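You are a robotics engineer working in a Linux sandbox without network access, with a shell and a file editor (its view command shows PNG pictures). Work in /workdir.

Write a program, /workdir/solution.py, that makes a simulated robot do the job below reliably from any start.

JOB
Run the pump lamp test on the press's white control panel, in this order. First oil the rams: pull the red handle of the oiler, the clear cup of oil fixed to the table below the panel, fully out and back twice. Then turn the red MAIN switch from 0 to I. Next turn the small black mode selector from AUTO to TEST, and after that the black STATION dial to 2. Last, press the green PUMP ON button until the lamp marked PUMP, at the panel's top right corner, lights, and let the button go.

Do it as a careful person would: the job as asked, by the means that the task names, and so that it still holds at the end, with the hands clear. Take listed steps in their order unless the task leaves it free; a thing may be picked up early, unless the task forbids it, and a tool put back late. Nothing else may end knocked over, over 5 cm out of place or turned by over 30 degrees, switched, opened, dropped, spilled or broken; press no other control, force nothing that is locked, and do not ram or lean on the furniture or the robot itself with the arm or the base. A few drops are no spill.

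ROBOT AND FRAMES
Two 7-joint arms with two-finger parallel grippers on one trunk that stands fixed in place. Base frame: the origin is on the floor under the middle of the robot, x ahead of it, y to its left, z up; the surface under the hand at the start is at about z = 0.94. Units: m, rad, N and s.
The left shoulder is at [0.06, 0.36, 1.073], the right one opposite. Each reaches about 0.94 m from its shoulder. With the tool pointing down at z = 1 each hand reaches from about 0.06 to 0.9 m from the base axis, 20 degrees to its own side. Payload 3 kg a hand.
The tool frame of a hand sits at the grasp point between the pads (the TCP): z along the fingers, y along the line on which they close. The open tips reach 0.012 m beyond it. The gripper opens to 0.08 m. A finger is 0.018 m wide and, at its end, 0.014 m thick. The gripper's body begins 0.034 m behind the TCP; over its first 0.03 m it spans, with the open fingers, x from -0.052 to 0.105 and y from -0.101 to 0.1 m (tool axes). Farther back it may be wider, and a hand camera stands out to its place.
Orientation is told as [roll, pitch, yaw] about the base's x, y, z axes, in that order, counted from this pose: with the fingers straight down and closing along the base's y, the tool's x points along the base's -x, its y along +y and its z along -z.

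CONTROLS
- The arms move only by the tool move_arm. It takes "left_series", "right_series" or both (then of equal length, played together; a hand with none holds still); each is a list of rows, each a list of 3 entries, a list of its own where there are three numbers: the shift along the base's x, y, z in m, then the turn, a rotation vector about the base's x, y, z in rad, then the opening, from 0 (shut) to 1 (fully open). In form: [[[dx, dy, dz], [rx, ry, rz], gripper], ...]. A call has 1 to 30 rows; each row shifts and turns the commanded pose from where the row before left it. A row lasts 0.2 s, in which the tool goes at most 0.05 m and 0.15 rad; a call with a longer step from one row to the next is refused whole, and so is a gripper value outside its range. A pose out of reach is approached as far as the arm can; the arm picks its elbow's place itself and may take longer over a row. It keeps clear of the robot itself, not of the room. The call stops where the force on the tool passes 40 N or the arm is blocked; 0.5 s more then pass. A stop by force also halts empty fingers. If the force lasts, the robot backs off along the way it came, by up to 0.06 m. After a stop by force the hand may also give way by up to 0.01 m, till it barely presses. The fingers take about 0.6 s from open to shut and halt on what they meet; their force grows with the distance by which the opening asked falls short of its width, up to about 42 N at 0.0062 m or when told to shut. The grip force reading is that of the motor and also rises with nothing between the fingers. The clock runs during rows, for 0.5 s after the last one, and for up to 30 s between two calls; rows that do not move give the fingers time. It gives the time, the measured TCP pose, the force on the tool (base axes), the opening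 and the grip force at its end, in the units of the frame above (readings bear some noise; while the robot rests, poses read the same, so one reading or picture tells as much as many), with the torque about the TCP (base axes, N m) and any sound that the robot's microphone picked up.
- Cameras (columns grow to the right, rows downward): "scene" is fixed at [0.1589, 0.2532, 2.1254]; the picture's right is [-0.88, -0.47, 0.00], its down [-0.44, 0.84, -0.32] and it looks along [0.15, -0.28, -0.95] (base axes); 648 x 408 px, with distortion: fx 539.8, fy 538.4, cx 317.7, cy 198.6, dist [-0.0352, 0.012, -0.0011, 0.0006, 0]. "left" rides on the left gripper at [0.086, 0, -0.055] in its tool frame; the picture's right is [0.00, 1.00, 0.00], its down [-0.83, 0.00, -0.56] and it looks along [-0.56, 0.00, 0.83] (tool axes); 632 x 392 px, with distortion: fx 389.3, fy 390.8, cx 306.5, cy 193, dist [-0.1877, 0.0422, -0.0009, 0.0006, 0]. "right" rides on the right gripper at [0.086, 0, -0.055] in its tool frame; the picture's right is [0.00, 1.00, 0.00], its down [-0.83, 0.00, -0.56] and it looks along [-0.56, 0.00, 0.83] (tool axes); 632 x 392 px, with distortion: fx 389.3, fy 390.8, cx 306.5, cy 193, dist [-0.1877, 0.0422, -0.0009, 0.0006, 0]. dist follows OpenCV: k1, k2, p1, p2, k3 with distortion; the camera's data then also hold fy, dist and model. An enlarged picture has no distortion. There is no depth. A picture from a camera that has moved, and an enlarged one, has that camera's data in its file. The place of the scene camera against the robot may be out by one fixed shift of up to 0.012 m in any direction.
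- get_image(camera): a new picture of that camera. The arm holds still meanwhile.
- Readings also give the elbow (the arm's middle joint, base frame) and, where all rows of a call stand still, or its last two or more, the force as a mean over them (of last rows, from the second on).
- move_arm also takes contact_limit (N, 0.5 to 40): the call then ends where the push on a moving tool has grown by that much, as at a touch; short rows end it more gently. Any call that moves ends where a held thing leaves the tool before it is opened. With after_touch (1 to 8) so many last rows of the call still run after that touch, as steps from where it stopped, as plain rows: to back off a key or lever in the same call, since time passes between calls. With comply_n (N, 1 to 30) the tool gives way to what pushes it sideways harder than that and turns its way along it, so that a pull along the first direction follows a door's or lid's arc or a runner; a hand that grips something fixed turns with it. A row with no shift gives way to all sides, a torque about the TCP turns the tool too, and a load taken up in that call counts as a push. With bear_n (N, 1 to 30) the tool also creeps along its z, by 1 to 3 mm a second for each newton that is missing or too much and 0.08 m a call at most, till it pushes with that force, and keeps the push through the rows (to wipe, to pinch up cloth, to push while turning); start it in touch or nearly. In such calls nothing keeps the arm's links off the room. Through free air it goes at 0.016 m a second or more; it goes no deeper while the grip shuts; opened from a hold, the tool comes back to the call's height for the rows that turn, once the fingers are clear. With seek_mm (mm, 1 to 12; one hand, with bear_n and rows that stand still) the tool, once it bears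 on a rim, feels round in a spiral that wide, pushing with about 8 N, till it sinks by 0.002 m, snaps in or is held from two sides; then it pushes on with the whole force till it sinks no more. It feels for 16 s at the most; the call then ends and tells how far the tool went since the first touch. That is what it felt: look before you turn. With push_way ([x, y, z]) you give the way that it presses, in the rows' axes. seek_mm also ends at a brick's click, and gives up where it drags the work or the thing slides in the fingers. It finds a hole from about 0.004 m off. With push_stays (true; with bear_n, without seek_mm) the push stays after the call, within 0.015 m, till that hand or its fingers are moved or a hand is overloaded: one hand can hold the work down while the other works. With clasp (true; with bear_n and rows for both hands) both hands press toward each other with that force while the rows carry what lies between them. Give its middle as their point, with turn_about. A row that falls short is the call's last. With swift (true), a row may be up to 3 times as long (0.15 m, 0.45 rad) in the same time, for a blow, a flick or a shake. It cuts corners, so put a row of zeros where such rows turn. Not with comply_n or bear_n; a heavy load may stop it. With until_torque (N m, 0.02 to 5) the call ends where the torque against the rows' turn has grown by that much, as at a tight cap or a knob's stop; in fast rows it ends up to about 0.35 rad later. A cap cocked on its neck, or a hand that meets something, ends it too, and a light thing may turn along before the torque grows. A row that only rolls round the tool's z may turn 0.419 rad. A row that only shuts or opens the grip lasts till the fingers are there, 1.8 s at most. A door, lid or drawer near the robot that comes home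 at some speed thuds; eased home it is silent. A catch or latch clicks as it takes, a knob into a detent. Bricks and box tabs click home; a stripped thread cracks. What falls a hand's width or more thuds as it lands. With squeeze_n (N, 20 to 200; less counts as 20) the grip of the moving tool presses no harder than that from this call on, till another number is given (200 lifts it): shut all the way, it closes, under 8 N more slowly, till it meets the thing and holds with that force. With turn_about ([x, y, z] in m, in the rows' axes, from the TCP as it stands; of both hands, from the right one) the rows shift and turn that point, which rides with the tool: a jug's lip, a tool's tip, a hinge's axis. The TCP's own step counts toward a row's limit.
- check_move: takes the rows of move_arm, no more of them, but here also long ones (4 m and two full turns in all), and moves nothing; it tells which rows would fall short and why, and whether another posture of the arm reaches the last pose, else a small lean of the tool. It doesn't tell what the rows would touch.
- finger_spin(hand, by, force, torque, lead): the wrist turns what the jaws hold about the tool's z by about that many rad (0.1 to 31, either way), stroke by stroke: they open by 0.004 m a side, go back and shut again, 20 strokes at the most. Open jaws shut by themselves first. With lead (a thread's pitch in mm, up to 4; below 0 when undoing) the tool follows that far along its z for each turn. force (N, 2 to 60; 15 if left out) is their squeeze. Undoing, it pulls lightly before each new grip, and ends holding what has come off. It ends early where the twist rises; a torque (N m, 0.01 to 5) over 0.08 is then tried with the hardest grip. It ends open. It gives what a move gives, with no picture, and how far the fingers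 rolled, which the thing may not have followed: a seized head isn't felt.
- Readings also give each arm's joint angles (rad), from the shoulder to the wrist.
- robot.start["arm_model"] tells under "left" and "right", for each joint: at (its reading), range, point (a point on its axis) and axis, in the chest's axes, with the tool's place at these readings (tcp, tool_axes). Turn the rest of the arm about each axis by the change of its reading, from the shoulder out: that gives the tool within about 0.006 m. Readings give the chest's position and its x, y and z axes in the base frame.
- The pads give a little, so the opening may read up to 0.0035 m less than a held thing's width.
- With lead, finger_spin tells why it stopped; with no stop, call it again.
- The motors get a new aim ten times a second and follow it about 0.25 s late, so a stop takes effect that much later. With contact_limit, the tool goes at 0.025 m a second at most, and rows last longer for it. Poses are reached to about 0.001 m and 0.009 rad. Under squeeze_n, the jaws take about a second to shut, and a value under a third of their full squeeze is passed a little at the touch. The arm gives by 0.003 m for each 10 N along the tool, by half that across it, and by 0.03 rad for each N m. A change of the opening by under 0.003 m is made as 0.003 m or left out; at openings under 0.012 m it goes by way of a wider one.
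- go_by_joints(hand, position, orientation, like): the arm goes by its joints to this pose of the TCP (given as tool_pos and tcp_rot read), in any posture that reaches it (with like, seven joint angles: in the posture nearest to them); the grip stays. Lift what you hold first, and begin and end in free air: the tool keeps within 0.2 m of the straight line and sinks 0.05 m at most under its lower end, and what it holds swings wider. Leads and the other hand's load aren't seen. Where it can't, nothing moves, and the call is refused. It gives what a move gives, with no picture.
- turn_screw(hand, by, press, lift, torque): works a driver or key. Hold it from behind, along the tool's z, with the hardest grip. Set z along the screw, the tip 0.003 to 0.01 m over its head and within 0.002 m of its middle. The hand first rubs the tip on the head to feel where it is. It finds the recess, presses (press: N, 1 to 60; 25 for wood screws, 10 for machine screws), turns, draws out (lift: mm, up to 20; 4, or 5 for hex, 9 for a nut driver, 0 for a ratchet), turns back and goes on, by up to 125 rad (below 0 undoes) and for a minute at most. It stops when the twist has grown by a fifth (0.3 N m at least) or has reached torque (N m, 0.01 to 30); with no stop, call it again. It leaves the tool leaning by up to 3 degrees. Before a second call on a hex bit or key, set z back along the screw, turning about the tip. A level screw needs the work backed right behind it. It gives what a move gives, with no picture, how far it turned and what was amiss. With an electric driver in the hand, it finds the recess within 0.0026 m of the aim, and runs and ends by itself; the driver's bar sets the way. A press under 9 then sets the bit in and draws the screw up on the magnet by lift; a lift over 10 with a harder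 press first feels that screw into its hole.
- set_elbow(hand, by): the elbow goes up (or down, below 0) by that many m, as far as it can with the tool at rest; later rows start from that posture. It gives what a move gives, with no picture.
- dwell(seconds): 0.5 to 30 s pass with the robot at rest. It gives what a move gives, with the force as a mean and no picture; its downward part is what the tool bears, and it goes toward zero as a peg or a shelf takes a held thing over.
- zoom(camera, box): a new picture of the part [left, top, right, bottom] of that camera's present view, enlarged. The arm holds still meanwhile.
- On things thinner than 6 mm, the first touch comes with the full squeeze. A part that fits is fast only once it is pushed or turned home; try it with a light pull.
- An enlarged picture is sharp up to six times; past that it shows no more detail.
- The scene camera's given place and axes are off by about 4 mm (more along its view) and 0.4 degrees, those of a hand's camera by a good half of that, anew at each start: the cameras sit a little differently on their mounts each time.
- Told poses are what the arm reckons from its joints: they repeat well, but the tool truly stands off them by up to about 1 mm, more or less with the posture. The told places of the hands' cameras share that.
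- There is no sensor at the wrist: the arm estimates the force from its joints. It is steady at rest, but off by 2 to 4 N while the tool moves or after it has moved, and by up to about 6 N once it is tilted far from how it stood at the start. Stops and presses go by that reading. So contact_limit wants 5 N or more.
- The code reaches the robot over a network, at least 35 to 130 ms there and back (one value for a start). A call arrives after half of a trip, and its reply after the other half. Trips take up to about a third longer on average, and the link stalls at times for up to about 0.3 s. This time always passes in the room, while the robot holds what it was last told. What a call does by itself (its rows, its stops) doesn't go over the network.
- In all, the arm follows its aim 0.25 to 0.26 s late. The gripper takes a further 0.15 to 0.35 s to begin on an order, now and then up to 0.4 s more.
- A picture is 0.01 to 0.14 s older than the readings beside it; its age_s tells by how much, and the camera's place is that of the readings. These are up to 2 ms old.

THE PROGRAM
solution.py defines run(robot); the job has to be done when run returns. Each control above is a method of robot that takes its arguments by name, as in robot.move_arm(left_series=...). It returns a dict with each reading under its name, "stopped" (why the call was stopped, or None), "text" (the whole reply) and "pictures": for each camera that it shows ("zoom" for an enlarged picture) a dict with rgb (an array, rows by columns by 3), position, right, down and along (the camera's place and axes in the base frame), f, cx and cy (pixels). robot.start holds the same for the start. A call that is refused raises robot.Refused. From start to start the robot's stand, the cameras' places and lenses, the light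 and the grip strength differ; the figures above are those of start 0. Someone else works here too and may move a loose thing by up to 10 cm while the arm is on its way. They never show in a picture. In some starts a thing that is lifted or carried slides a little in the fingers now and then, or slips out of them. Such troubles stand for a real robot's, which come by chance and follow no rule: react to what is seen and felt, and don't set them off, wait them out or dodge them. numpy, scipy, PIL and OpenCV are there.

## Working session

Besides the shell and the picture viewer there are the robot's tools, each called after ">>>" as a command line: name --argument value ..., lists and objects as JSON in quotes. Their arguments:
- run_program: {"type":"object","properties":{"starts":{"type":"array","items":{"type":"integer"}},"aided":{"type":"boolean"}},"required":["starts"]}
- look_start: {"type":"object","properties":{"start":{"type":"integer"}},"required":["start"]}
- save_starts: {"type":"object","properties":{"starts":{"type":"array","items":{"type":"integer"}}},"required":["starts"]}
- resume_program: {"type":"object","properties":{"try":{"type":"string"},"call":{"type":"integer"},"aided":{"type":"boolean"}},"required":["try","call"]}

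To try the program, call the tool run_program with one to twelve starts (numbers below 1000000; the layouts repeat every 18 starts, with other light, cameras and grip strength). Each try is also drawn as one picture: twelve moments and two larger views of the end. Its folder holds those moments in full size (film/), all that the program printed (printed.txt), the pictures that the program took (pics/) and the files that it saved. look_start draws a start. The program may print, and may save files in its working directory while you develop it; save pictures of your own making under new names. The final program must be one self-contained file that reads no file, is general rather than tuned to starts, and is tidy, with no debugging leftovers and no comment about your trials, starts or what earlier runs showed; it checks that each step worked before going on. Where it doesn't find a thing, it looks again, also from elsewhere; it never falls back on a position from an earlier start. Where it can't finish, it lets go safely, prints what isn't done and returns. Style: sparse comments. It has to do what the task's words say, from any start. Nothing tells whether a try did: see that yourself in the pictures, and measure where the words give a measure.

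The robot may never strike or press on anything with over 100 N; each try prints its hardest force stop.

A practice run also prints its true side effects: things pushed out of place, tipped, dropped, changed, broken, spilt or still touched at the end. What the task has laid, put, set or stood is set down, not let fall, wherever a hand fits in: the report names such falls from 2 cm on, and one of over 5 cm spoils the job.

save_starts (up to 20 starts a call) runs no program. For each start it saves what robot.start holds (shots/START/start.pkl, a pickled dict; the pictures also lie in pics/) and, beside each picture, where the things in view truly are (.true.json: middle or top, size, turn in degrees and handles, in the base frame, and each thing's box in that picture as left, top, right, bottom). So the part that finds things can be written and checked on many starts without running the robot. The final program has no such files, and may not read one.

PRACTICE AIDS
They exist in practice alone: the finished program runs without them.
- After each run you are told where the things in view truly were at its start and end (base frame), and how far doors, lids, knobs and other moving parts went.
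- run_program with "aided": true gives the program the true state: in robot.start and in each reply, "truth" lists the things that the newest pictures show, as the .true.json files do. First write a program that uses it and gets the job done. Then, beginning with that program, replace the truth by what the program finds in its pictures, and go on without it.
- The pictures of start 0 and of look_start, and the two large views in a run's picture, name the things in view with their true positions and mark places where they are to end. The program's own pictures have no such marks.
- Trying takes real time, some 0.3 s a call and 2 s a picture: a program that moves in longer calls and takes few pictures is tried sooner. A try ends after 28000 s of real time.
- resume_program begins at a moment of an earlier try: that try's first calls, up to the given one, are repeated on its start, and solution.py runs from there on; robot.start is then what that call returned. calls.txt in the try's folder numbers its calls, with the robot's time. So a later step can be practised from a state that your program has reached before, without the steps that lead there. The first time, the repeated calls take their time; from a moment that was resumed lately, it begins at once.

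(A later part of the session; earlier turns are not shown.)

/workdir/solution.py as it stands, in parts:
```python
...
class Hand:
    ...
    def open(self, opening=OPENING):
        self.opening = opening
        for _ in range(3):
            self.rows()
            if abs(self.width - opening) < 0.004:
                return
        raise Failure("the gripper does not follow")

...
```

>>> run_program --starts '[43,44,45,46,47,48,49,50,51,52,53,54]'

```text
start 43: the program ran to its end; ended at 189 s after 134 calls; force stops 0; side effects: none; picture: runs/017_start43/film.png
truly, at the start (base frame, m): oiler handle middle [0.325, 0.03, 0.985], slid to -0.0 (shut 0.0, open 0.035); main switch middle [0.537, -0.166, 1.216], turned to -90.0 degrees (shut -90.0, open 0.0); mode selector middle [0.535, 0.017, 1.265], turned to -40.0 degrees (shut -40.0, open 40.0); station selector middle [0.537, -0.074, 1.216], turned to 60.0 degrees (shut -60.0, open 60.0); pump on button middle [0.544, 0.017, 1.345], slid to -0.0 (shut 0.0, open 0.005); ram up button middle [0.544, -0.166, 1.345], slid to -0.0 (shut 0.0, open 0.005); pump off button middle [0.544, -0.074, 1.345], slid to -0.0 (shut 0.0, open 0.005); ram down button middle [0.544, -0.257, 1.345], slid to -0.0 (shut 0.0, open 0.005); emergency stop button middle [0.527, -0.257, 1.216], slid to 0.0 (shut 0.0, open 0.008); cycle button middle [0.544, 0.017, 1.216], slid to -0.0 (shut 0.0, open 0.005); oiler lid middle [0.4, 0.03, 1.144], turned 0.0 degrees
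truly, at the end (base frame, m): oiler handle middle [0.325, 0.03, 0.985], slid to -0.0 (shut 0.0, open 0.035); main switch middle [0.537, -0.166, 1.216], turned to -0.5 degrees (shut -90.0, open 0.0); mode selector middle [0.535, 0.017, 1.265], turned to 39.8 degrees (shut -40.0, open 40.0); station selector middle [0.537, -0.074, 1.216], turned to -20.4 degrees (shut -60.0, open 60.0); pump on button middle [0.544, 0.017, 1.345], slid to -0.0 (shut 0.0, open 0.005); ram up button middle [0.544, -0.166, 1.345], slid to -0.0 (shut 0.0, open 0.005); pump off button middle [0.544, -0.074, 1.345], slid to -0.0 (shut 0.0, open 0.005); ram down button middle [0.544, -0.257, 1.345], slid to -0.0 (shut 0.0, open 0.005); emergency stop button middle [0.527, -0.257, 1.216], slid to 0.0 (shut 0.0, open 0.008); oiler lid middle [0.4, 0.03, 1.144], turned 0.0 degrees
truly, parts that move: oiler handle slides from 0 (shut) to 35 (open) mm: -0 at the start, -0 to 35 on the way, -0 at the end; main switch turns from -90 (shut) to 0 (open) degrees: -90 at the start, -90 to -0.5 on the way, -0.5 at the end; mode selector turns from -40 (shut) to 40 (open) degrees: -40 at the start, -40 to 39.8 on the way, 39.8 at the end; station selector turns from -60 (shut) to 60 (open) degrees: 60 at the start, -20.4 to 60 on the way, -20.4 at the end; pump on button slides from 0 (shut) to 5 (open) mm: -0 at the start, -0 to 4.2 on the way, -0 at the end; ram up button slides from 0 (shut) to 5 (open) mm: -0 at the start, -0 to -0 on the way, -0 at the end; pump off button slides from 0 (shut) to 5 (open) mm: -0 at the start, -0 to -0 on the way, -0 at the end; ram down button slides from 0 (shut) to 5 (open) mm: -0 at the start, -0 to -0 on the way, -0 at the end
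Done: the rams are oiled, the knobs are set and the PUMP lamp is lit.

start 44: the program ran to its end; ended at 194 s after 138 calls; force stops 0; side effects: none; picture: runs/017_start44/film.png
truly, at the start (base frame, m): oiler handle middle [0.325, 0.08, 0.985], slid to -0.0 (shut 0.0, open 0.035); main switch middle [0.537, -0.116, 1.216], turned to -90.0 degrees (shut -90.0, open 0.0); mode selector middle [0.535, 0.067, 1.265], turned to -40.0 degrees (shut -40.0, open 40.0); station selector middle [0.537, -0.024, 1.216], turned to 60.0 degrees (shut -60.0, open 60.0); pump on button middle [0.544, 0.067, 1.345], slid to -0.0 (shut 0.0, open 0.005); ram up button middle [0.544, -0.116, 1.345], slid to -0.0 (shut 0.0, open 0.005); pump off button middle [0.544, -0.024, 1.345], slid to -0.0 (shut 0.0, open 0.005); ram down button middle [0.544, -0.207, 1.345], slid to -0.0 (shut 0.0, open 0.005); cycle button middle [0.544, 0.067, 1.216], slid to -0.0 (shut 0.0, open 0.005); oiler lid middle [0.4, 0.08, 1.144], turned 0.0 degrees; emergency stop button middle [0.527, -0.207, 1.216], slid to 0.0 (shut 0.0, open 0.008); oil pad tin middle [0.6, -0.03, 0.948], turned 0.0 degrees
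truly, at the end (base frame, m): oiler handle middle [0.325, 0.08, 0.985], slid to -0.0 (shut 0.0, open 0.035); main switch middle [0.537, -0.116, 1.216], turned to -0.3 degrees (shut -90.0, open 0.0); mode selector middle [0.535, 0.067, 1.265], turned to 40.0 degrees (shut -40.0, open 40.0); station selector middle [0.537, -0.024, 1.216], turned to -20.5 degrees (shut -60.0, open 60.0); pump on button middle [0.544, 0.067, 1.345], slid to -0.0 (shut 0.0, open 0.005); ram up button middle [0.544, -0.116, 1.345], slid to -0.0 (shut 0.0, open 0.005); pump off button middle [0.544, -0.024, 1.345], slid to -0.0 (shut 0.0, open 0.005); ram down button middle [0.544, -0.207, 1.345], slid to -0.0 (shut 0.0, open 0.005); emergency stop button middle [0.527, -0.207, 1.216], slid to 0.0 (shut 0.0, open 0.008); oiler lid middle [0.4, 0.08, 1.144], turned 0.0 degrees; oil pad tin middle [0.6, -0.03, 0.948], turned 0.0 degrees
truly, parts that move: oiler handle slides from 0 (shut) to 35 (open) mm: -0 at the start, -0 to 35 on the way, -0 at the end; main switch turns from -90 (shut) to 0 (open) degrees: -90 at the start, -90 to -0.3 on the way, -0.3 at the end; mode selector turns from -40 (shut) to 40 (open) degrees: -40 at the start, -40 to 40 on the way, 40 at the end; station selector turns from -60 (shut) to 60 (open) degrees: 60 at the start, -20.5 to 60 on the way, -20.5 at the end; pump on button slides from 0 (shut) to 5 (open) mm: -0 at the start, -0 to 4 on the way, -0 at the end; ram up button slides from 0 (shut) to 5 (open) mm: -0 at the start, -0 to -0 on the way, -0 at the end; pump off button slides from 0 (shut) to 5 (open) mm: -0 at the start, -0 to -0 on the way, -0 at the end; ram down button slides from 0 (shut) to 5 (open) mm: -0 at the start, -0 to -0 on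 the way, -0 at the end
Done: the rams are oiled, the knobs are set and the PUMP lamp is lit.

start 45: the program ran to its end; ended at 184 s after 137 calls; force stops 0; side effects: none; picture: runs/017_start45/film.png
truly, at the start (base frame, m): oiler handle middle [0.325, 0.08, 0.985], slid to -0.0 (shut 0.0, open 0.035); main switch middle [0.537, -0.116, 1.216], turned to -90.0 degrees (shut -90.0, open 0.0); mode selector middle [0.535, 0.067, 1.265], turned to -40.0 degrees (shut -40.0, open 40.0); station selector middle [0.537, -0.024, 1.216], turned to 60.0 degrees (shut -60.0, open 60.0); pump on button middle [0.544, 0.067, 1.345], slid to -0.0 (shut 0.0, open 0.005); ram up button middle [0.544, -0.116, 1.345], slid to -0.0 (shut 0.0, open 0.005); ram down button middle [0.544, -0.207, 1.345], slid to -0.0 (shut 0.0, open 0.005); pump off button middle [0.544, -0.024, 1.345], slid to -0.0 (shut 0.0, open 0.005); cycle button middle [0.544, 0.067, 1.216], slid to -0.0 (shut 0.0, open 0.005); oiler lid middle [0.4, 0.08, 1.144], turned 0.0 degrees; emergency stop button middle [0.527, -0.207, 1.216], slid to 0.0 (shut 0.0, open 0.008); oil pad tin middle [0.6, -0.03, 0.948], turned 0.0 degrees
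truly, at the end (base frame, m): oiler handle middle [0.325, 0.08, 0.985], slid to -0.0 (shut 0.0, open 0.035); main switch middle [0.537, -0.116, 1.216], turned to -0.4 degrees (shut -90.0, open 0.0); mode selector middle [0.535, 0.067, 1.265], turned to 40.0 degrees (shut -40.0, open 40.0); station selector middle [0.537, -0.024, 1.216], turned to -20.7 degrees (shut -60.0, open 60.0); pump on button middle [0.544, 0.067, 1.345], slid to -0.0 (shut 0.0, open 0.005); ram up button middle [0.544, -0.116, 1.345], slid to -0.0 (shut 0.0, open 0.005); pump off button middle [0.544, -0.024, 1.345], slid to -0.0 (shut 0.0, open 0.005); ram down button middle [0.544, -0.207, 1.345], slid to -0.0 (shut 0.0, open 0.005); emergency stop button middle [0.527, -0.207, 1.216], slid to 0.0 (shut 0.0, open 0.008); oiler lid middle [0.4, 0.08, 1.144], turned 0.0 degrees; oil pad tin middle [0.6, -0.03, 0.948], turned 0.0 degrees
truly, parts that move: oiler handle slides from 0 (shut) to 35 (open) mm: -0 at the start, -0 to 35 on the way, -0 at the end; main switch turns from -90 (shut) to 0 (open) degrees: -90 at the start, -90 to -0.4 on the way, -0.4 at the end; mode selector turns from -40 (shut) to 40 (open) degrees: -40 at the start, -40 to 40 on the way, 40 at the end; station selector turns from -60 (shut) to 60 (open) degrees: 60 at the start, -20.8 to 60 on the way, -20.7 at the end; pump on button slides from 0 (shut) to 5 (open) mm: -0 at the start, -0 to 3.9 on the way, -0 at the end; ram up button slides from 0 (shut) to 5 (open) mm: -0 at the start, -0 to -0 on the way, -0 at the end; ram down button slides from 0 (shut) to 5 (open) mm: -0 at the start, -0 to -0 on the way, -0 at the end; pump off button slides from 0 (shut) to 5 (open) mm: -0 at the start, -0 to -0 on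 the way, -0 at the end
Done: the rams are oiled, the knobs are set and the PUMP lamp is lit.

start 46: the program ran to its end; ended at 179 s after 135 calls; force stops 0; side effects: none; picture: runs/017_start46/film.png
truly, at the start (base frame, m): oiler handle middle [0.325, 0.03, 0.985], slid to -0.0 (shut 0.0, open 0.035); main switch middle [0.537, -0.166, 1.216], turned to -90.0 degrees (shut -90.0, open 0.0); mode selector middle [0.535, 0.017, 1.265], turned to -40.0 degrees (shut -40.0, open 40.0); station selector middle [0.537, -0.074, 1.216], turned to 60.0 degrees (shut -60.0, open 60.0); pump on button middle [0.544, 0.017, 1.345], slid to -0.0 (shut 0.0, open 0.005); ram up button middle [0.544, -0.166, 1.345], slid to -0.0 (shut 0.0, open 0.005); pump off button middle [0.544, -0.074, 1.345], slid to -0.0 (shut 0.0, open 0.005); ram down button middle [0.544, -0.257, 1.345], slid to -0.0 (shut 0.0, open 0.005); emergency stop button middle [0.527, -0.257, 1.216], slid to 0.0 (shut 0.0, open 0.008); cycle button middle [0.544, 0.017, 1.216], slid to -0.0 (shut 0.0, open 0.005); oiler lid middle [0.4, 0.03, 1.144], turned 0.0 degrees
truly, at the end (base frame, m): oiler handle middle [0.325, 0.03, 0.985], slid to -0.0 (shut 0.0, open 0.035); main switch middle [0.537, -0.166, 1.216], turned to -0.1 degrees (shut -90.0, open 0.0); mode selector middle [0.535, 0.017, 1.265], turned to 40.0 degrees (shut -40.0, open 40.0); station selector middle [0.537, -0.074, 1.216], turned to -20.6 degrees (shut -60.0, open 60.0); pump on button middle [0.544, 0.017, 1.345], slid to -0.0 (shut 0.0, open 0.005); ram up button middle [0.544, -0.166, 1.345], slid to -0.0 (shut 0.0, open 0.005); pump off button middle [0.544, -0.074, 1.345], slid to -0.0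 (shut 0.0, open 0.005); ram down button middle [0.544, -0.257, 1.345], slid to -0.0 (shut 0.0, open 0.005); emergency stop button middle [0.527, -0.257, 1.216], slid to 0.0 (shut 0.0, open 0.008); oiler lid middle [0.4, 0.03, 1.144], turned 0.0 degrees
truly, parts that move: oiler handle slides from 0 (shut) to 35 (open) mm: -0 at the start, -0 to 35 on the way, -0 at the end; main switch turns from -90 (shut) to 0 (open) degrees: -90 at the start, -90 to -0.1 on the way, -0.1 at the end; mode selector turns from -40 (shut) to 40 (open) degrees: -40 at the start, -40 to 40 on the way, 40 at the end; station selector turns from -60 (shut) to 60 (open) degrees: 60 at the start, -20.6 to 60 on the way, -20.6 at the end; pump on button slides from 0 (shut) to 5 (open) mm: -0 at the start, -0 to 4 on the way, -0 at the end; ram up button slides from 0 (shut) to 5 (open) mm: -0 at the start, -0 to -0 on the way, -0 at the end; pump off button slides from 0 (shut) to 5 (open) mm: -0 at the start, -0 to -0 on the way, -0 at the end; ram down button slides from 0 (shut) to 5 (open) mm: -0 at the start, -0 to -0 on the way, -0 at the end
Done: the rams are oiled, the knobs are set and the PUMP lamp is lit.

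start 47: the program ran to its end; ended at 192 s after 136 calls; force stops 0; side effects: none; picture: runs/017_start47/film.png
truly, at the start (base frame, m): oiler handle middle [0.325, 0.08, 0.985], slid to -0.0 (shut 0.0, open 0.035); main switch middle [0.537, -0.116, 1.216], turned to -90.0 degrees (shut -90.0, open 0.0); mode selector middle [0.535, 0.067, 1.265], turned to -40.0 degrees (shut -40.0, open 40.0); station selector middle [0.537, -0.024, 1.216], turned to 60.0 degrees (shut -60.0, open 60.0); pump on button middle [0.544, 0.067, 1.345], slid to -0.0 (shut 0.0, open 0.005); ram up button middle [0.544, -0.116, 1.345], slid to -0.0 (shut 0.0, open 0.005); pump off button middle [0.544, -0.024, 1.345], slid to -0.0 (shut 0.0, open 0.005); ram down button middle [0.544, -0.207, 1.345], slid to -0.0 (shut 0.0, open 0.005); cycle button middle [0.544, 0.067, 1.216], slid to -0.0 (shut 0.0, open 0.005); emergency stop button middle [0.527, -0.207, 1.216], slid to 0.0 (shut 0.0, open 0.008); oiler lid middle [0.4, 0.08, 1.144], turned 0.0 degrees
truly, at the end (base frame, m): oiler handle middle [0.325, 0.08, 0.985], slid to -0.0 (shut 0.0, open 0.035); main switch middle [0.537, -0.116, 1.216], turned to -0.4 degrees (shut -90.0, open 0.0); mode selector middle [0.535, 0.067, 1.265], turned to 39.7 degrees (shut -40.0, open 40.0); station selector middle [0.537, -0.024, 1.216], turned to -20.6 degrees (shut -60.0, open 60.0); pump on button middle [0.544, 0.067, 1.345], slid to -0.0 (shut 0.0, open 0.005); ram up button middle [0.544, -0.116, 1.345], slid to -0.0 (shut 0.0, open 0.005); pump off button middle [0.544, -0.024, 1.345], slid to -0.0 (shut 0.0, open 0.005); ram down button middle [0.544, -0.207, 1.345], slid to -0.0 (shut 0.0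, open 0.005); emergency stop button middle [0.527, -0.207, 1.216], slid to 0.0 (shut 0.0, open 0.008); oiler lid middle [0.4, 0.08, 1.144], turned 0.0 degrees
truly, parts that move: oiler handle slides from 0 (shut) to 35 (open) mm: -0 at the start, -0 to 35 on the way, -0 at the end; main switch turns from -90 (shut) to 0 (open) degrees: -90 at the start, -90 to -0.4 on the way, -0.4 at the end; mode selector turns from -40 (shut) to 40 (open) degrees: -40 at the start, -40 to 39.7 on the way, 39.7 at the end; station selector turns from -60 (shut) to 60 (open) degrees: 60 at the start, -20.6 to 60 on the way, -20.6 at the end; pump on button slides from 0 (shut) to 5 (open) mm: -0 at the start, -0 to 4 on the way, -0 at the end; ram up button slides from 0 (shut) to 5 (open) mm: -0 at the start, -0 to -0 on the way, -0 at the end; pump off button slides from 0 (shut) to 5 (open) mm: -0 at the start, -0 to -0 on the way, -0 at the end; ram down button slides from 0 (shut) to 5 (open) mm: -0 at the start, -0 to -0 on the way, -0 at the end
Done: the rams are oiled, the knobs are set and the PUMP lamp is lit.

start 48: the program ran to its end; ended at 192 s after 137 calls; force stops 0; side effects: none; picture: runs/017_start48/film.png
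truly, at the start (base frame, m): oiler handle middle [0.325, 0.08, 0.985], slid to -0.0 (shut 0.0, open 0.035); main switch middle [0.537, -0.116, 1.216], turned to -90.0 degrees (shut -90.0, open 0.0); mode selector middle [0.535, 0.067, 1.265], turned to -40.0 degrees (shut -40.0, open 40.0); station selector middle [0.537, -0.024, 1.216], turned to 60.0 degrees (shut -60.0, open 60.0); pump on button middle [0.544, 0.067, 1.345], slid to -0.0 (shut 0.0, open 0.005); ram up button middle [0.544, -0.116, 1.345], slid to -0.0 (shut 0.0, open 0.005); ram down button middle [0.544, -0.207, 1.345], slid to -0.0 (shut 0.0, open 0.005); cycle button middle [0.544, 0.067, 1.216], slid to -0.0 (shut 0.0, open 0.005); pump off button middle [0.544, -0.024, 1.345], slid to -0.0 (shut 0.0, open 0.005); oiler lid middle [0.4, 0.08, 1.144], turned 0.0 degrees; emergency stop button middle [0.527, -0.207, 1.216], slid to 0.0 (shut 0.0, open 0.008); oil pad tin middle [0.6, -0.03, 0.948], turned 0.0 degrees
truly, at the end (base frame, m): oiler handle middle [0.325, 0.08, 0.985], slid to -0.0 (shut 0.0, open 0.035); main switch middle [0.537, -0.116, 1.216], turned to 0.0 degrees (shut -90.0, open 0.0); mode selector middle [0.535, 0.067, 1.265], turned to 39.3 degrees (shut -40.0, open 40.0); station selector middle [0.537, -0.024, 1.216], turned to -20.7 degrees (shut -60.0, open 60.0); pump on button middle [0.544, 0.067, 1.345], slid to -0.0 (shut 0.0, open 0.005); ram up button middle [0.544, -0.116, 1.345], slid to -0.0 (shut 0.0, open 0.005); pump off button middle [0.544, -0.024, 1.345], slid to -0.0 (shut 0.0, open 0.005); ram down button middle [0.544, -0.207, 1.345], slid to -0.0 (shut 0.0, open 0.005); emergency stop button middle [0.527, -0.207, 1.216], slid to 0.0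 (shut 0.0, open 0.008); cycle button middle [0.544, 0.067, 1.216], slid to -0.0 (shut 0.0, open 0.005); oiler lid middle [0.4, 0.08, 1.144], turned 0.0 degrees; oil pad tin middle [0.6, -0.03, 0.948], turned 0.0 degrees
truly, parts that move: oiler handle slides from 0 (shut) to 35 (open) mm: -0 at the start, -0 to 35 on the way, -0 at the end; main switch turns from -90 (shut) to 0 (open) degrees: -90 at the start, -90 to 0 on the way, 0 at the end; mode selector turns from -40 (shut) to 40 (open) degrees: -40 at the start, -40 to 39.3 on the way, 39.3 at the end; station selector turns from -60 (shut) to 60 (open) degrees: 60 at the start, -20.7 to 60 on the way, -20.7 at the end; pump on button slides from 0 (shut) to 5 (open) mm: -0 at the start, -0 to 4 on the way, -0 at the end; ram up button slides from 0 (shut) to 5 (open) mm: -0 at the start, -0 to -0 on the way, -0 at the end; ram down button slides from 0 (shut) to 5 (open) mm: -0 at the start, -0 to -0 on the way, -0 at the end; cycle button slides from 0 (shut) to 5 (open) mm: -0 at the start, -0 to -0 on the way, -0 at the end
Done: the rams are oiled, the knobs are set and the PUMP lamp is lit.

start 49: the program ran to its end; ended at 187 s after 136 calls; force stops 0; side effects: none; picture: runs/017_start49/film.png
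truly, at the start (base frame, m): oiler handle middle [0.325, 0.03, 0.985], slid to -0.0 (shut 0.0, open 0.035); main switch middle [0.537, -0.166, 1.216], turned to -90.0 degrees (shut -90.0, open 0.0); mode selector middle [0.535, 0.017, 1.265], turned to -40.0 degrees (shut -40.0, open 40.0); station selector middle [0.537, -0.074, 1.216], turned to 60.0 degrees (shut -60.0, open 60.0); pump on button middle [0.544, 0.017, 1.345], slid to -0.0 (shut 0.0, open 0.005); ram up button middle [0.544, -0.166, 1.345], slid to -0.0 (shut 0.0, open 0.005); pump off button middle [0.544, -0.074, 1.345], slid to -0.0 (shut 0.0, open 0.005); ram down button middle [0.544, -0.257, 1.345], slid to -0.0 (shut 0.0, open 0.005); emergency stop button middle [0.527, -0.257, 1.216], slid to 0.0 (shut 0.0, open 0.008); oiler lid middle [0.4, 0.03, 1.144], turned 0.0 degrees; cycle button middle [0.544, 0.017, 1.216], slid to -0.0 (shut 0.0, open 0.005)
truly, at the end (base frame, m): oiler handle middle [0.325, 0.03, 0.985], slid to -0.0 (shut 0.0, open 0.035); main switch middle [0.537, -0.166, 1.216], turned to -0.4 degrees (shut -90.0, open 0.0); mode selector middle [0.535, 0.017, 1.265], turned to 40.0 degrees (shut -40.0, open 40.0); station selector middle [0.537, -0.074, 1.216], turned to -20.4 degrees (shut -60.0, open 60.0); pump on button middle [0.544, 0.017, 1.345], slid to -0.0 (shut 0.0, open 0.005); ram up button middle [0.544, -0.166, 1.345], slid to -0.0 (shut 0.0, open 0.005); pump off button middle [0.544, -0.074, 1.345], slid to -0.0 (shut 0.0, open 0.005); ram down button middle [0.544, -0.257, 1.345], slid to -0.0 (shut 0.0, open 0.005); emergency stop button middle [0.527, -0.257, 1.216], slid to 0.0 (shut 0.0, open 0.008); oiler lid middle [0.4, 0.03, 1.144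], turned 0.0 degrees
truly, parts that move: oiler handle slides from 0 (shut) to 35 (open) mm: -0 at the start, -0 to 35 on the way, -0 at the end; main switch turns from -90 (shut) to 0 (open) degrees: -90 at the start, -90 to -0.4 on the way, -0.4 at the end; mode selector turns from -40 (shut) to 40 (open) degrees: -40 at the start, -40 to 40 on the way, 40 at the end; station selector turns from -60 (shut) to 60 (open) degrees: 60 at the start, -20.5 to 60 on the way, -20.4 at the end; pump on button slides from 0 (shut) to 5 (open) mm: -0 at the start, -0 to 3.9 on the way, -0 at the end; ram up button slides from 0 (shut) to 5 (open) mm: -0 at the start, -0 to -0 on the way, -0 at the end; pump off button slides from 0 (shut) to 5 (open) mm: -0 at the start, -0 to -0 on the way, -0 at the end; ram down button slides from 0 (shut) to 5 (open) mm: -0 at the start, -0 to -0 on the way, -0 at the end
Done: the rams are oiled, the knobs are set and the PUMP lamp is lit.

start 50: the program ran to its end; ended at 185 s after 137 calls; force stops 0; side effects: none; picture: runs/017_start50/film.png
truly, at the start (base frame, m): oiler handle middle [0.325, 0.08, 0.985], slid to -0.0 (shut 0.0, open 0.035); main switch middle [0.537, -0.116, 1.216], turned to -90.0 degrees (shut -90.0, open 0.0); mode selector middle [0.535, 0.067, 1.265], turned to -40.0 degrees (shut -40.0, open 40.0); station selector middle [0.537, -0.024, 1.216], turned to 60.0 degrees (shut -60.0, open 60.0); pump on button middle [0.544, 0.067, 1.345], slid to -0.0 (shut 0.0, open 0.005); ram up button middle [0.544, -0.116, 1.345], slid to -0.0 (shut 0.0, open 0.005); pump off button middle [0.544, -0.024, 1.345], slid to -0.0 (shut 0.0, open 0.005); ram down button middle [0.544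, -0.207, 1.345], slid to -0.0 (shut 0.0, open 0.005); cycle button middle [0.544, 0.067, 1.216], slid to -0.0 (shut 0.0, open 0.005); emergency stop button middle [0.527, -0.207, 1.216], slid to 0.0 (shut 0.0, open 0.008); oiler lid middle [0.4, 0.08, 1.144], turned 0.0 degrees
truly, at the end (base frame, m): oiler handle middle [0.325, 0.08, 0.985], slid to -0.0 (shut 0.0, open 0.035); main switch middle [0.537, -0.116, 1.216], turned to -0.4 degrees (shut -90.0, open 0.0); mode selector middle [0.535, 0.067, 1.265], turned to 40.0 degrees (shut -40.0, open 40.0); station selector middle [0.537, -0.024, 1.216], turned to -20.3 degrees (shut -60.0, open 60.0); pump on button middle [0.544, 0.067, 1.345], slid to -0.0 (shut 0.0, open 0.005); ram up button middle [0.544, -0.116, 1.345], slid to -0.0 (shut 0.0, open 0.005); pump off button middle [0.544, -0.024, 1.345], slid to -0.0 (shut 0.0, open 0.005); ram down button middle [0.544, -0.207, 1.345], slid to -0.0 (shut 0.0, open 0.005); emergency stop button middle [0.527, -0.207, 1.216], slid to 0.0 (shut 0.0, open 0.008); oiler lid middle [0.4, 0.08, 1.144], turned 0.0 degrees
truly, parts that move: oiler handle slides from 0 (shut) to 35 (open) mm: -0 at the start, -0 to 35 on the way, -0 at the end; main switch turns from -90 (shut) to 0 (open) degrees: -90 at the start, -90 to -0.4 on the way, -0.4 at the end; mode selector turns from -40 (shut) to 40 (open) degrees: -40 at the start, -40 to 40 on the way, 40 at the end; station selector turns from -60 (shut) to 60 (open) degrees: 60 at the start, -20.3 to 60 on the way, -20.3 at the end; pump on button slides from 0 (shut) to 5 (open) mm: -0 at the start, -0 to 4.2 on the way, -0 at the end; ram up button slides from 0 (shut) to 5 (open) mm: -0 at the start, -0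 to -0 on the way, -0 at the end; pump off button slides from 0 (shut) to 5 (open) mm: -0 at the start, -0 to -0 on the way, -0 at the end; ram down button slides from 0 (shut) to 5 (open) mm: -0 at the start, -0 to -0 on the way, -0 at the end
Done: the rams are oiled, the knobs are set and the PUMP lamp is lit.

start 51: the program ran to its end; ended at 185 s after 138 calls; force stops 0; side effects: none; picture: runs/017_start51/film.png
truly, at the start (base frame, m): oiler handle middle [0.325, 0.03, 0.985], slid to -0.0 (shut 0.0, open 0.035); main switch middle [0.537, -0.166, 1.216], turned to -90.0 degrees (shut -90.0, open 0.0); mode selector middle [0.535, 0.017, 1.265], turned to -40.0 degrees (shut -40.0, open 40.0); station selector middle [0.537, -0.074, 1.216], turned to 60.0 degrees (shut -60.0, open 60.0); pump on button middle [0.544, 0.017, 1.345], slid to -0.0 (shut 0.0, open 0.005); ram down button middle [0.544, -0.257, 1.345], slid to -0.0 (shut 0.0, open 0.005); ram up button middle [0.544, -0.166, 1.345], slid to -0.0 (shut 0.0, open 0.005); pump off button middle [0.544, -0.074, 1.345], slid to -0.0 (shut 0.0, open 0.005); emergency stop button middle [0.527, -0.257, 1.216], slid to 0.0 (shut 0.0, open 0.008); cycle button middle [0.544, 0.017, 1.216], slid to -0.0 (shut 0.0, open 0.005); oiler lid middle [0.4, 0.03, 1.144], turned 0.0 degrees
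truly, at the end (base frame, m): oiler handle middle [0.325, 0.03, 0.985], slid to -0.0 (shut 0.0, open 0.035); main switch middle [0.537, -0.166, 1.216], turned to -0.7 degrees (shut -90.0, open 0.0); mode selector middle [0.535, 0.017, 1.265], turned to 39.5 degrees (shut -40.0, open 40.0); station selector middle [0.537, -0.074, 1.216], turned to -20.7 degrees (shut -60.0, open 60.0); pump on button middle [0.544, 0.017, 1.345], slid to -0.0 (shut 0.0, open 0.005); ram up button middle [0.544, -0.166, 1.345], slid to -0.0 (shut 0.0, open 0.005); pump off button middle [0.544, -0.074, 1.345], slid to -0.0 (shut 0.0, open 0.005); ram down button middle [0.544, -0.257, 1.345], slid to -0.0 (shut 0.0, open 0.005); emergency stop button middle [0.527, -0.257, 1.216], slid to 0.0 (shut 0.0, open 0.008); oiler lid middle [0.4, 0.03, 1.144], turned 0.0 degrees
truly, parts that move: oiler handle slides from 0 (shut) to 35 (open) mm: -0 at the start, -0 to 35 on the way, -0 at the end; main switch turns from -90 (shut) to 0 (open) degrees: -90 at the start, -90 to -0.7 on the way, -0.7 at the end; mode selector turns from -40 (shut) to 40 (open) degrees: -40 at the start, -40 to 39.9 on the way, 39.5 at the end; station selector turns from -60 (shut) to 60 (open) degrees: 60 at the start, -20.7 to 60 on the way, -20.7 at the end; pump on button slides from 0 (shut) to 5 (open) mm: -0 at the start, -0 to 4 on the way, -0 at the end; ram down button slides from 0 (shut) to 5 (open) mm: -0 at the start, -0 to -0 on the way, -0 at the end; ram up button slides from 0 (shut) to 5 (open) mm: -0 at the start, -0 to -0 on the way, -0 at the end; pump off button slides from 0 (shut) to 5 (open) mm: -0 at the start, -0 to -0 on the way, -0 at the end
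Done: the rams are oiled, the knobs are set and the PUMP lamp is lit.

start 52: the program ran to its end; ended at 184 s after 139 calls; force stops 0; side effects: none; picture: runs/017_start52/film.png
truly, at the start (base frame, m): oiler handle middle [0.325, 0.08, 0.985], slid to -0.0 (shut 0.0, open 0.035); main switch middle [0.537, -0.116, 1.216], turned to -90.0 degrees (shut -90.0, open 0.0); mode selector middle [0.535, 0.067, 1.265], turned to -40.0 degrees (shut -40.0, open 40.0); station selector middle [0.537, -0.024, 1.216], turned to 60.0 degrees (shut -60.0, open 60.0); pump on button middle [0.544, 0.067, 1.345], slid to -0.0 (shut 0.0, open 0.005); ram down button middle [0.544, -0.207, 1.345], slid to -0.0 (shut 0.0, open 0.005); ram up button middle [0.544, -0.116, 1.345], slid to -0.0 (shut 0.0, open 0.005); pump off button middle [0.544, -0.024, 1.345], slid to -0.0 (shut 0.0, open 0.005); emergency stop button middle [0.527, -0.207, 1.216], slid to 0.0 (shut 0.0, open 0.008); cycle button middle [0.544, 0.067, 1.216], slid to -0.0 (shut 0.0, open 0.005); oiler lid middle [0.4, 0.08, 1.144], turned 0.0 degrees; station four ram middle [0.415, 0.538, 0.875], slid to -0.0 (shut 0.0, open 0.138)
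truly, at the end (base frame, m): oiler handle middle [0.325, 0.08, 0.985], slid to -0.0 (shut 0.0, open 0.035); main switch middle [0.537, -0.116, 1.216], turned to -0.6 degrees (shut -90.0, open 0.0); mode selector middle [0.535, 0.067, 1.265], turned to 40.0 degrees (shut -40.0, open 40.0); station selector middle [0.537, -0.024, 1.216], turned to -20.2 degrees (shut -60.0, open 60.0); pump on button middle [0.544, 0.067, 1.345], slid to -0.0 (shut 0.0, open 0.005); ram up button middle [0.544, -0.116, 1.345], slid to -0.0 (shut 0.0, open 0.005); pump off button middle [0.544, -0.024, 1.345], slid to -0.0 (shut 0.0, open 0.005); ram down button middle [0.544, -0.207, 1.345], slid to -0.0 (shut 0.0, open 0.005); emergency stop button middle [0.527, -0.207, 1.216], slid to 0.0 (shut 0.0, open 0.008); cycle button middle [0.544, 0.067, 1.216], slid to -0.0 (shut 0.0, open 0.005); oiler lid middle [0.4, 0.08, 1.144], turned 0.0 degrees; station four ram middle [0.415, 0.538, 0.875], slid to -0.0 (shut 0.0, open 0.138)
truly, parts that move: oiler handle slides from 0 (shut) to 35 (open) mm: -0 at the start, -0 to 35 on the way, -0 at the end; main switch turns from -90 (shut) to 0 (open) degrees: -90 at the start, -90 to -0.5 on the way, -0.6 at the end; mode selector turns from -40 (shut) to 40 (open) degrees: -40 at the start, -40 to 40 on the way, 40 at the end; station selector turns from -60 (shut) to 60 (open) degrees: 60 at the start, -20.3 to 60 on the way, -20.2 at the end; pump on button slides from 0 (shut) to 5 (open) mm: -0 at the start, -0 to 3.9 on the way, -0 at the end; ram down button slides from 0 (shut) to 5 (open) mm: -0 at the start, -0 to -0 on the way, -0 at the end; ram up button slides from 0 (shut) to 5 (open) mm: -0 at the start, -0 to -0 on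 the way, -0 at the end; pump off button slides from 0 (shut) to 5 (open) mm: -0 at the start, -0 to -0 on the way, -0 at the end
Done: the rams are oiled, the knobs are set and the PUMP lamp is lit.

start 53: the program ran to its end; ended at 187 s after 137 calls; force stops 0; side effects: none; picture: runs/017_start53/film.png
truly, at the start (base frame, m): oiler handle middle [0.325, 0.08, 0.985], slid to -0.0 (shut 0.0, open 0.035); main switch middle [0.537, -0.116, 1.216], turned to -90.0 degrees (shut -90.0, open 0.0); mode selector middle [0.535, 0.067, 1.265], turned to -40.0 degrees (shut -40.0, open 40.0); station selector middle [0.537, -0.024, 1.216], turned to 60.0 degrees (shut -60.0, open 60.0); pump on button middle [0.544, 0.067, 1.345], slid to -0.0 (shut 0.0, open 0.005); ram up button middle [0.544, -0.116, 1.345], slid to -0.0 (shut 0.0, open 0.005); ram down button middle [0.544, -0.207, 1.345], slid to -0.0 (shut 0.0, open 0.005); pump off button middle [0.544, -0.024, 1.345], slid to -0.0 (shut 0.0, open 0.005); cycle button middle [0.544, 0.067, 1.216], slid to -0.0 (shut 0.0, open 0.005); oiler lid middle [0.4, 0.08, 1.144], turned 0.0 degrees; emergency stop button middle [0.527, -0.207, 1.216], slid to 0.0 (shut 0.0, open 0.008); oil pad tin middle [0.6, -0.03, 0.948], turned 0.0 degrees
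truly, at the end (base frame, m): oiler handle middle [0.325, 0.08, 0.985], slid to -0.0 (shut 0.0, open 0.035); main switch middle [0.537, -0.116, 1.216], turned to -0.3 degrees (shut -90.0, open 0.0); mode selector middle [0.535, 0.067, 1.265], turned to 40.0 degrees (shut -40.0, open 40.0); station selector middle [0.537, -0.024, 1.216], turned to -20.7 degrees (shut -60.0, open 60.0); pump on button middle [0.544, 0.067, 1.345], slid to -0.0 (shut 0.0, open 0.005); ram up button middle [0.544, -0.116, 1.345], slid to -0.0 (shut 0.0, open 0.005); pump off button middle [0.544, -0.024, 1.345], slid to -0.0 (shut 0.0, open 0.005); ram down button middle [0.544, -0.207, 1.345], slid to -0.0 (shut 0.0, open 0.005); emergency stop button middle [0.527, -0.207, 1.216], slid to 0.0 (shut 0.0, open 0.008); oiler lid middle [0.4, 0.08, 1.144], turned 0.0 degrees; oil pad tin middle [0.6, -0.03, 0.948], turned 0.0 degrees
truly, parts that move: oiler handle slides from 0 (shut) to 35 (open) mm: -0 at the start, -0 to 35 on the way, -0 at the end; main switch turns from -90 (shut) to 0 (open) degrees: -90 at the start, -90 to -0.3 on the way, -0.3 at the end; mode selector turns from -40 (shut) to 40 (open) degrees: -40 at the start, -40 to 40 on the way, 40 at the end; station selector turns from -60 (shut) to 60 (open) degrees: 60 at the start, -20.7 to 60 on the way, -20.7 at the end; pump on button slides from 0 (shut) to 5 (open) mm: -0 at the start, -0 to 3.9 on the way, -0 at the end; ram up button slides from 0 (shut) to 5 (open) mm: -0 at the start, -0 to -0 on the way, -0 at the end; ram down button slides from 0 (shut) to 5 (open) mm: -0 at the start, -0 to -0 on the way, -0 at the end; pump off button slides from 0 (shut) to 5 (open) mm: -0 at the start, -0 to -0 on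 the way, -0 at the end
Done: the rams are oiled, the knobs are set and the PUMP lamp is lit.

start 54: the program ran to its end; ended at 184 s after 136 calls; force stops 0; side effects: none; picture: runs/017_start54/film.png
truly, at the start (base frame, m): oiler handle middle [0.325, 0.08, 0.985], slid to -0.0 (shut 0.0, open 0.035); main switch middle [0.537, -0.116, 1.216], turned to -90.0 degrees (shut -90.0, open 0.0); mode selector middle [0.535, 0.067, 1.265], turned to -40.0 degrees (shut -40.0, open 40.0); station selector middle [0.537, -0.024, 1.216], turned to 60.0 degrees (shut -60.0, open 60.0); pump on button middle [0.544, 0.067, 1.345], slid to -0.0 (shut 0.0, open 0.005); ram up button middle [0.544, -0.116, 1.345], slid to -0.0 (shut 0.0, open 0.005); ram down button middle [0.544, -0.207, 1.345], slid to -0.0 (shut 0.0, open 0.005); pump off button middle [0.544, -0.024, 1.345], slid to -0.0 (shut 0.0, open 0.005); cycle button middle [0.544, 0.067, 1.216], slid to -0.0 (shut 0.0, open 0.005); oiler lid middle [0.4, 0.08, 1.144], turned 0.0 degrees; emergency stop button middle [0.527, -0.207, 1.216], slid to 0.0 (shut 0.0, open 0.008); oil pad tin middle [0.6, -0.03, 0.948], turned 0.0 degrees
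truly, at the end (base frame, m): oiler handle middle [0.325, 0.08, 0.985], slid to -0.0 (shut 0.0, open 0.035); main switch middle [0.537, -0.116, 1.216], turned to -0.3 degrees (shut -90.0, open 0.0); mode selector middle [0.535, 0.067, 1.265], turned to 40.0 degrees (shut -40.0, open 40.0); station selector middle [0.537, -0.024, 1.216], turned to -20.7 degrees (shut -60.0, open 60.0); pump on button middle [0.544, 0.067, 1.345], slid to -0.0 (shut 0.0, open 0.005); ram up button middle [0.544, -0.116, 1.345], slid to -0.0 (shut 0.0, open 0.005); pump off button middle [0.544, -0.024, 1.345], slid to -0.0 (shut 0.0, open 0.005); ram down button middle [0.544, -0.207, 1.345], slid to -0.0 (shut 0.0, open 0.005); emergency stop button middle [0.527, -0.207, 1.216], slid to 0.0 (shut 0.0, open 0.008); oiler lid middle [0.4, 0.08, 1.144], turned 0.0 degrees; oil pad tin middle [0.6, -0.03, 0.948], turned 0.0 degrees
truly, parts that move: oiler handle slides from 0 (shut) to 35 (open) mm: -0 at the start, -0 to 35 on the way, -0 at the end; main switch turns from -90 (shut) to 0 (open) degrees: -90 at the start, -90 to -0.3 on the way, -0.3 at the end; mode selector turns from -40 (shut) to 40 (open) degrees: -40 at the start, -40 to 40 on the way, 40 at the end; station selector turns from -60 (shut) to 60 (open) degrees: 60 at the start, -20.7 to 60 on the way, -20.7 at the end; pump on button slides from 0 (shut) to 5 (open) mm: -0 at the start, -0 to 3.9 on the way, -0 at the end; ram up button slides from 0 (shut) to 5 (open) mm: -0 at the start, -0 to -0 on the way, -0 at the end; ram down button slides from 0 (shut) to 5 (open) mm: -0 at the start, -0 to -0 on the way, -0 at the end; pump off button slides from 0 (shut) to 5 (open) mm: -0 at the start, -0 to -0 on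 the way, -0 at the end
Done: the rams are oiled, the knobs are set and the PUMP lamp is lit.
```

```bash
cd /workdir; python3 - <<'EOF'
import glob,cv2,numpy as np
T=[];K=[]
for d in sorted(glob.glob('runs/017_*')):
    f=sorted(glob.glob(d+'/pics/*_right.png'))[1:]
    im=cv2.resize(cv2.imread(f[-1]),(379,235),interpolation=cv2.INTER_AREA); cv2.putText(im,d[-2:],(5,22),0,0.8,(0,0,255),2); T.append(im)
    K.append(np.hstack([cv2.resize(cv2.imread(f[i])[60:300,190:430],(126,126),interpolation=cv2.INTER_AREA) for i in (-7,-5,-3)]+[np.zeros((126,1,3),np.uint8)]))
    n=[int(x.split('/')[-1][:3]) for x in f]; print(d,len(f),'calls at the oiler',n[9]-n[8], 'presses',open(d+'/calls.txt').read().count('dwell'))
cv2.imwrite('tmp/o1.png',np.vstack([np.hstack([np.vstack([T[i],K[i]]) for i in range(r*4,r*4+4)]) for r in range(3)]))
EOF
md5sum solution.py tmp/final_v2.py runs/017_start54/solution.py
```

```text
runs/017_start43 17 calls at the oiler 53 presses 1
runs/017_start44 17 calls at the oiler 58 presses 1
runs/017_start45 17 calls at the oiler 56 presses 1
runs/017_start46 17 calls at the oiler 53 presses 1
runs/017_start47 17 calls at the oiler 55 presses 1
runs/017_start48 17 calls at the oiler 57 presses 1
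runs/017_start49 17 calls at the oiler 55 presses 1
runs/017_start50 17 calls at the oiler 56 presses 1
runs/017_start51 17 calls at the oiler 57 presses 1
runs/017_start52 17 calls at the oiler 58 presses 1
runs/017_start53 17 calls at the oiler 55 presses 1
runs/017_start54 17 calls at the oiler 55 presses 1
2278334afc17e85a5bfc78cd904ea423  solution.py
2278334afc17e85a5bfc78cd904ea423  tmp/final_v2.py
2278334afc17e85a5bfc78cd904ea423  runs/017_start54/solution.py
```

View /workdir/tmp/o1.png

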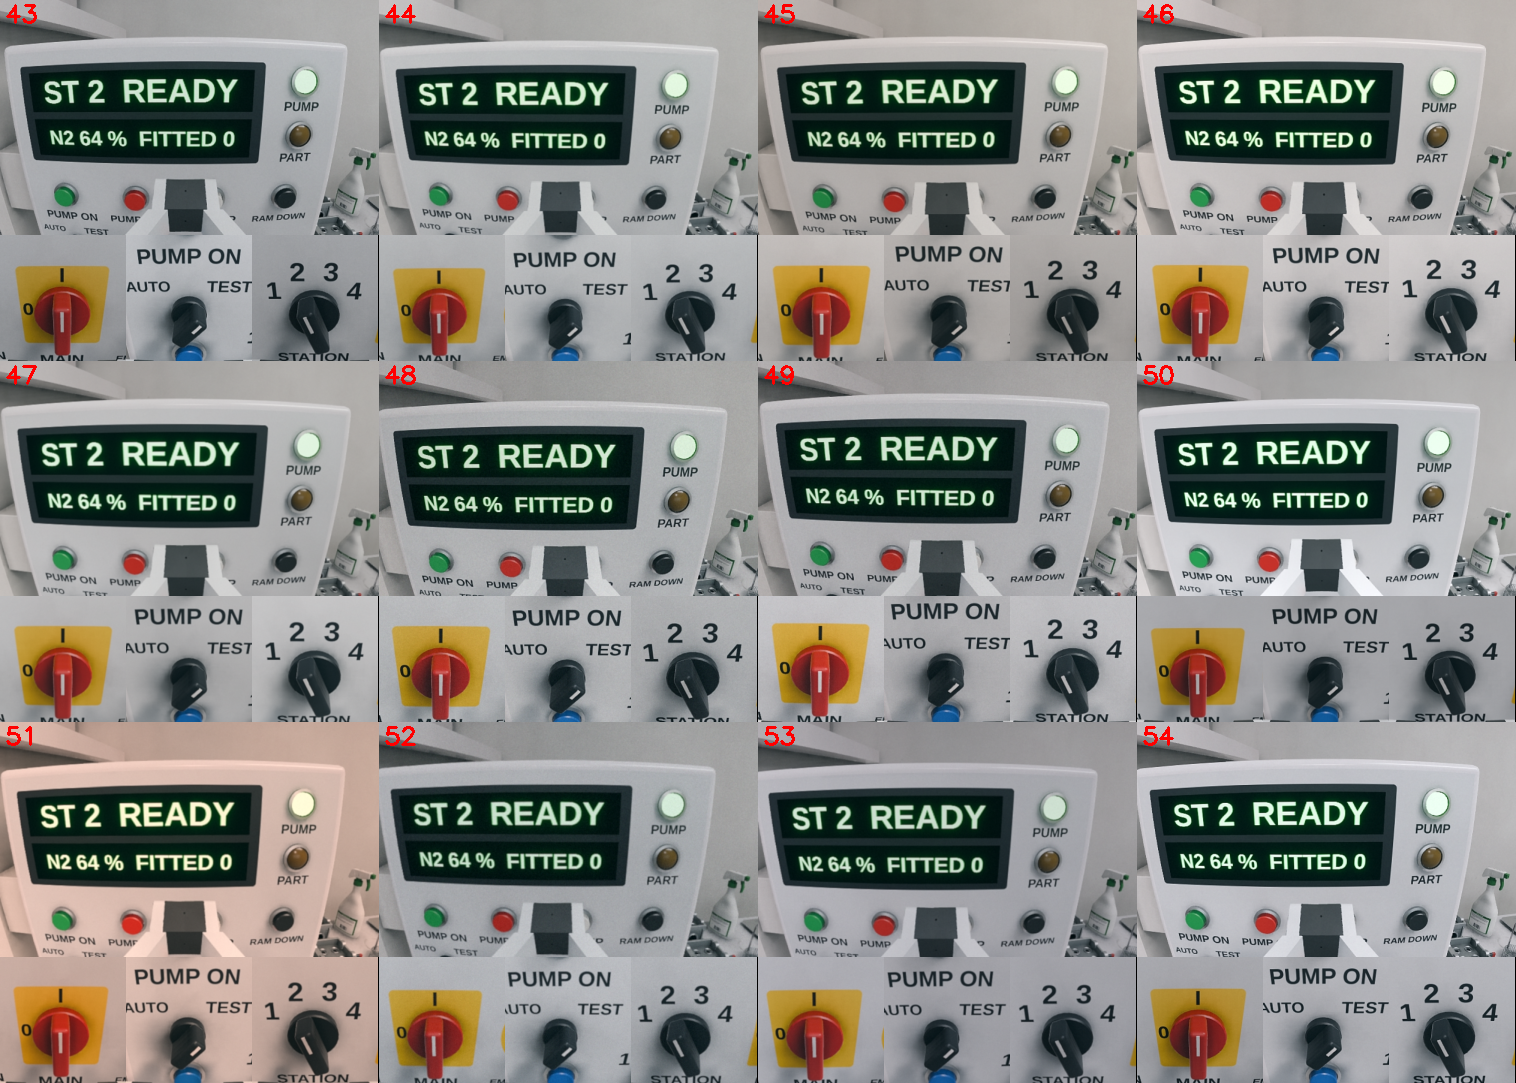

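```bash
cd /workdir; G='runs/017_*' python3 tmp/stress.py none blur; G='runs/017_start5[12]' python3 tmp/stress.py warm+bright cold+dark+noise
```

```text
none fails: []
    a 0.50..2.09 btn 0.34..1.47 h 0.26..0.98 hres 0.60..1.06 k 0.48..1.05 lab 0.76..0.80 n0 177.00..264.00 n1 1093.00..1386.00 off 0.35..0.40 on 1.27..1.40
blur fails: []
    a 0.85..2.35 btn 0.26..1.52 h 0.26..1.16 hres 0.60..0.99 k 0.53..1.24 lab 0.58..0.79 n0 156.00..220.00 n1 889.00..1183.00 off 0.36..0.40 on 1.27..1.40
warm+bright fails: []
    a 0.82..2.20 btn 0.63..1.52 h 0.60..0.82 hres 0.77..0.92 k 0.58..1.03 lab 0.79..0.80 n0 207.00..230.00 n1 1249.00..1250.00 off 0.36..0.38 on 1.09..1.20
cold+dark+noise fails: []
    a 1.16..2.62 btn 0.64..0.96 h 0.36..0.39 hres 0.81..0.89 k 0.63..1.02 lab 0.76..0.78 n0 191.00..240.00 n1 1210.00..1237.00 off 0.37..0.37 on 1.33..1.39
```

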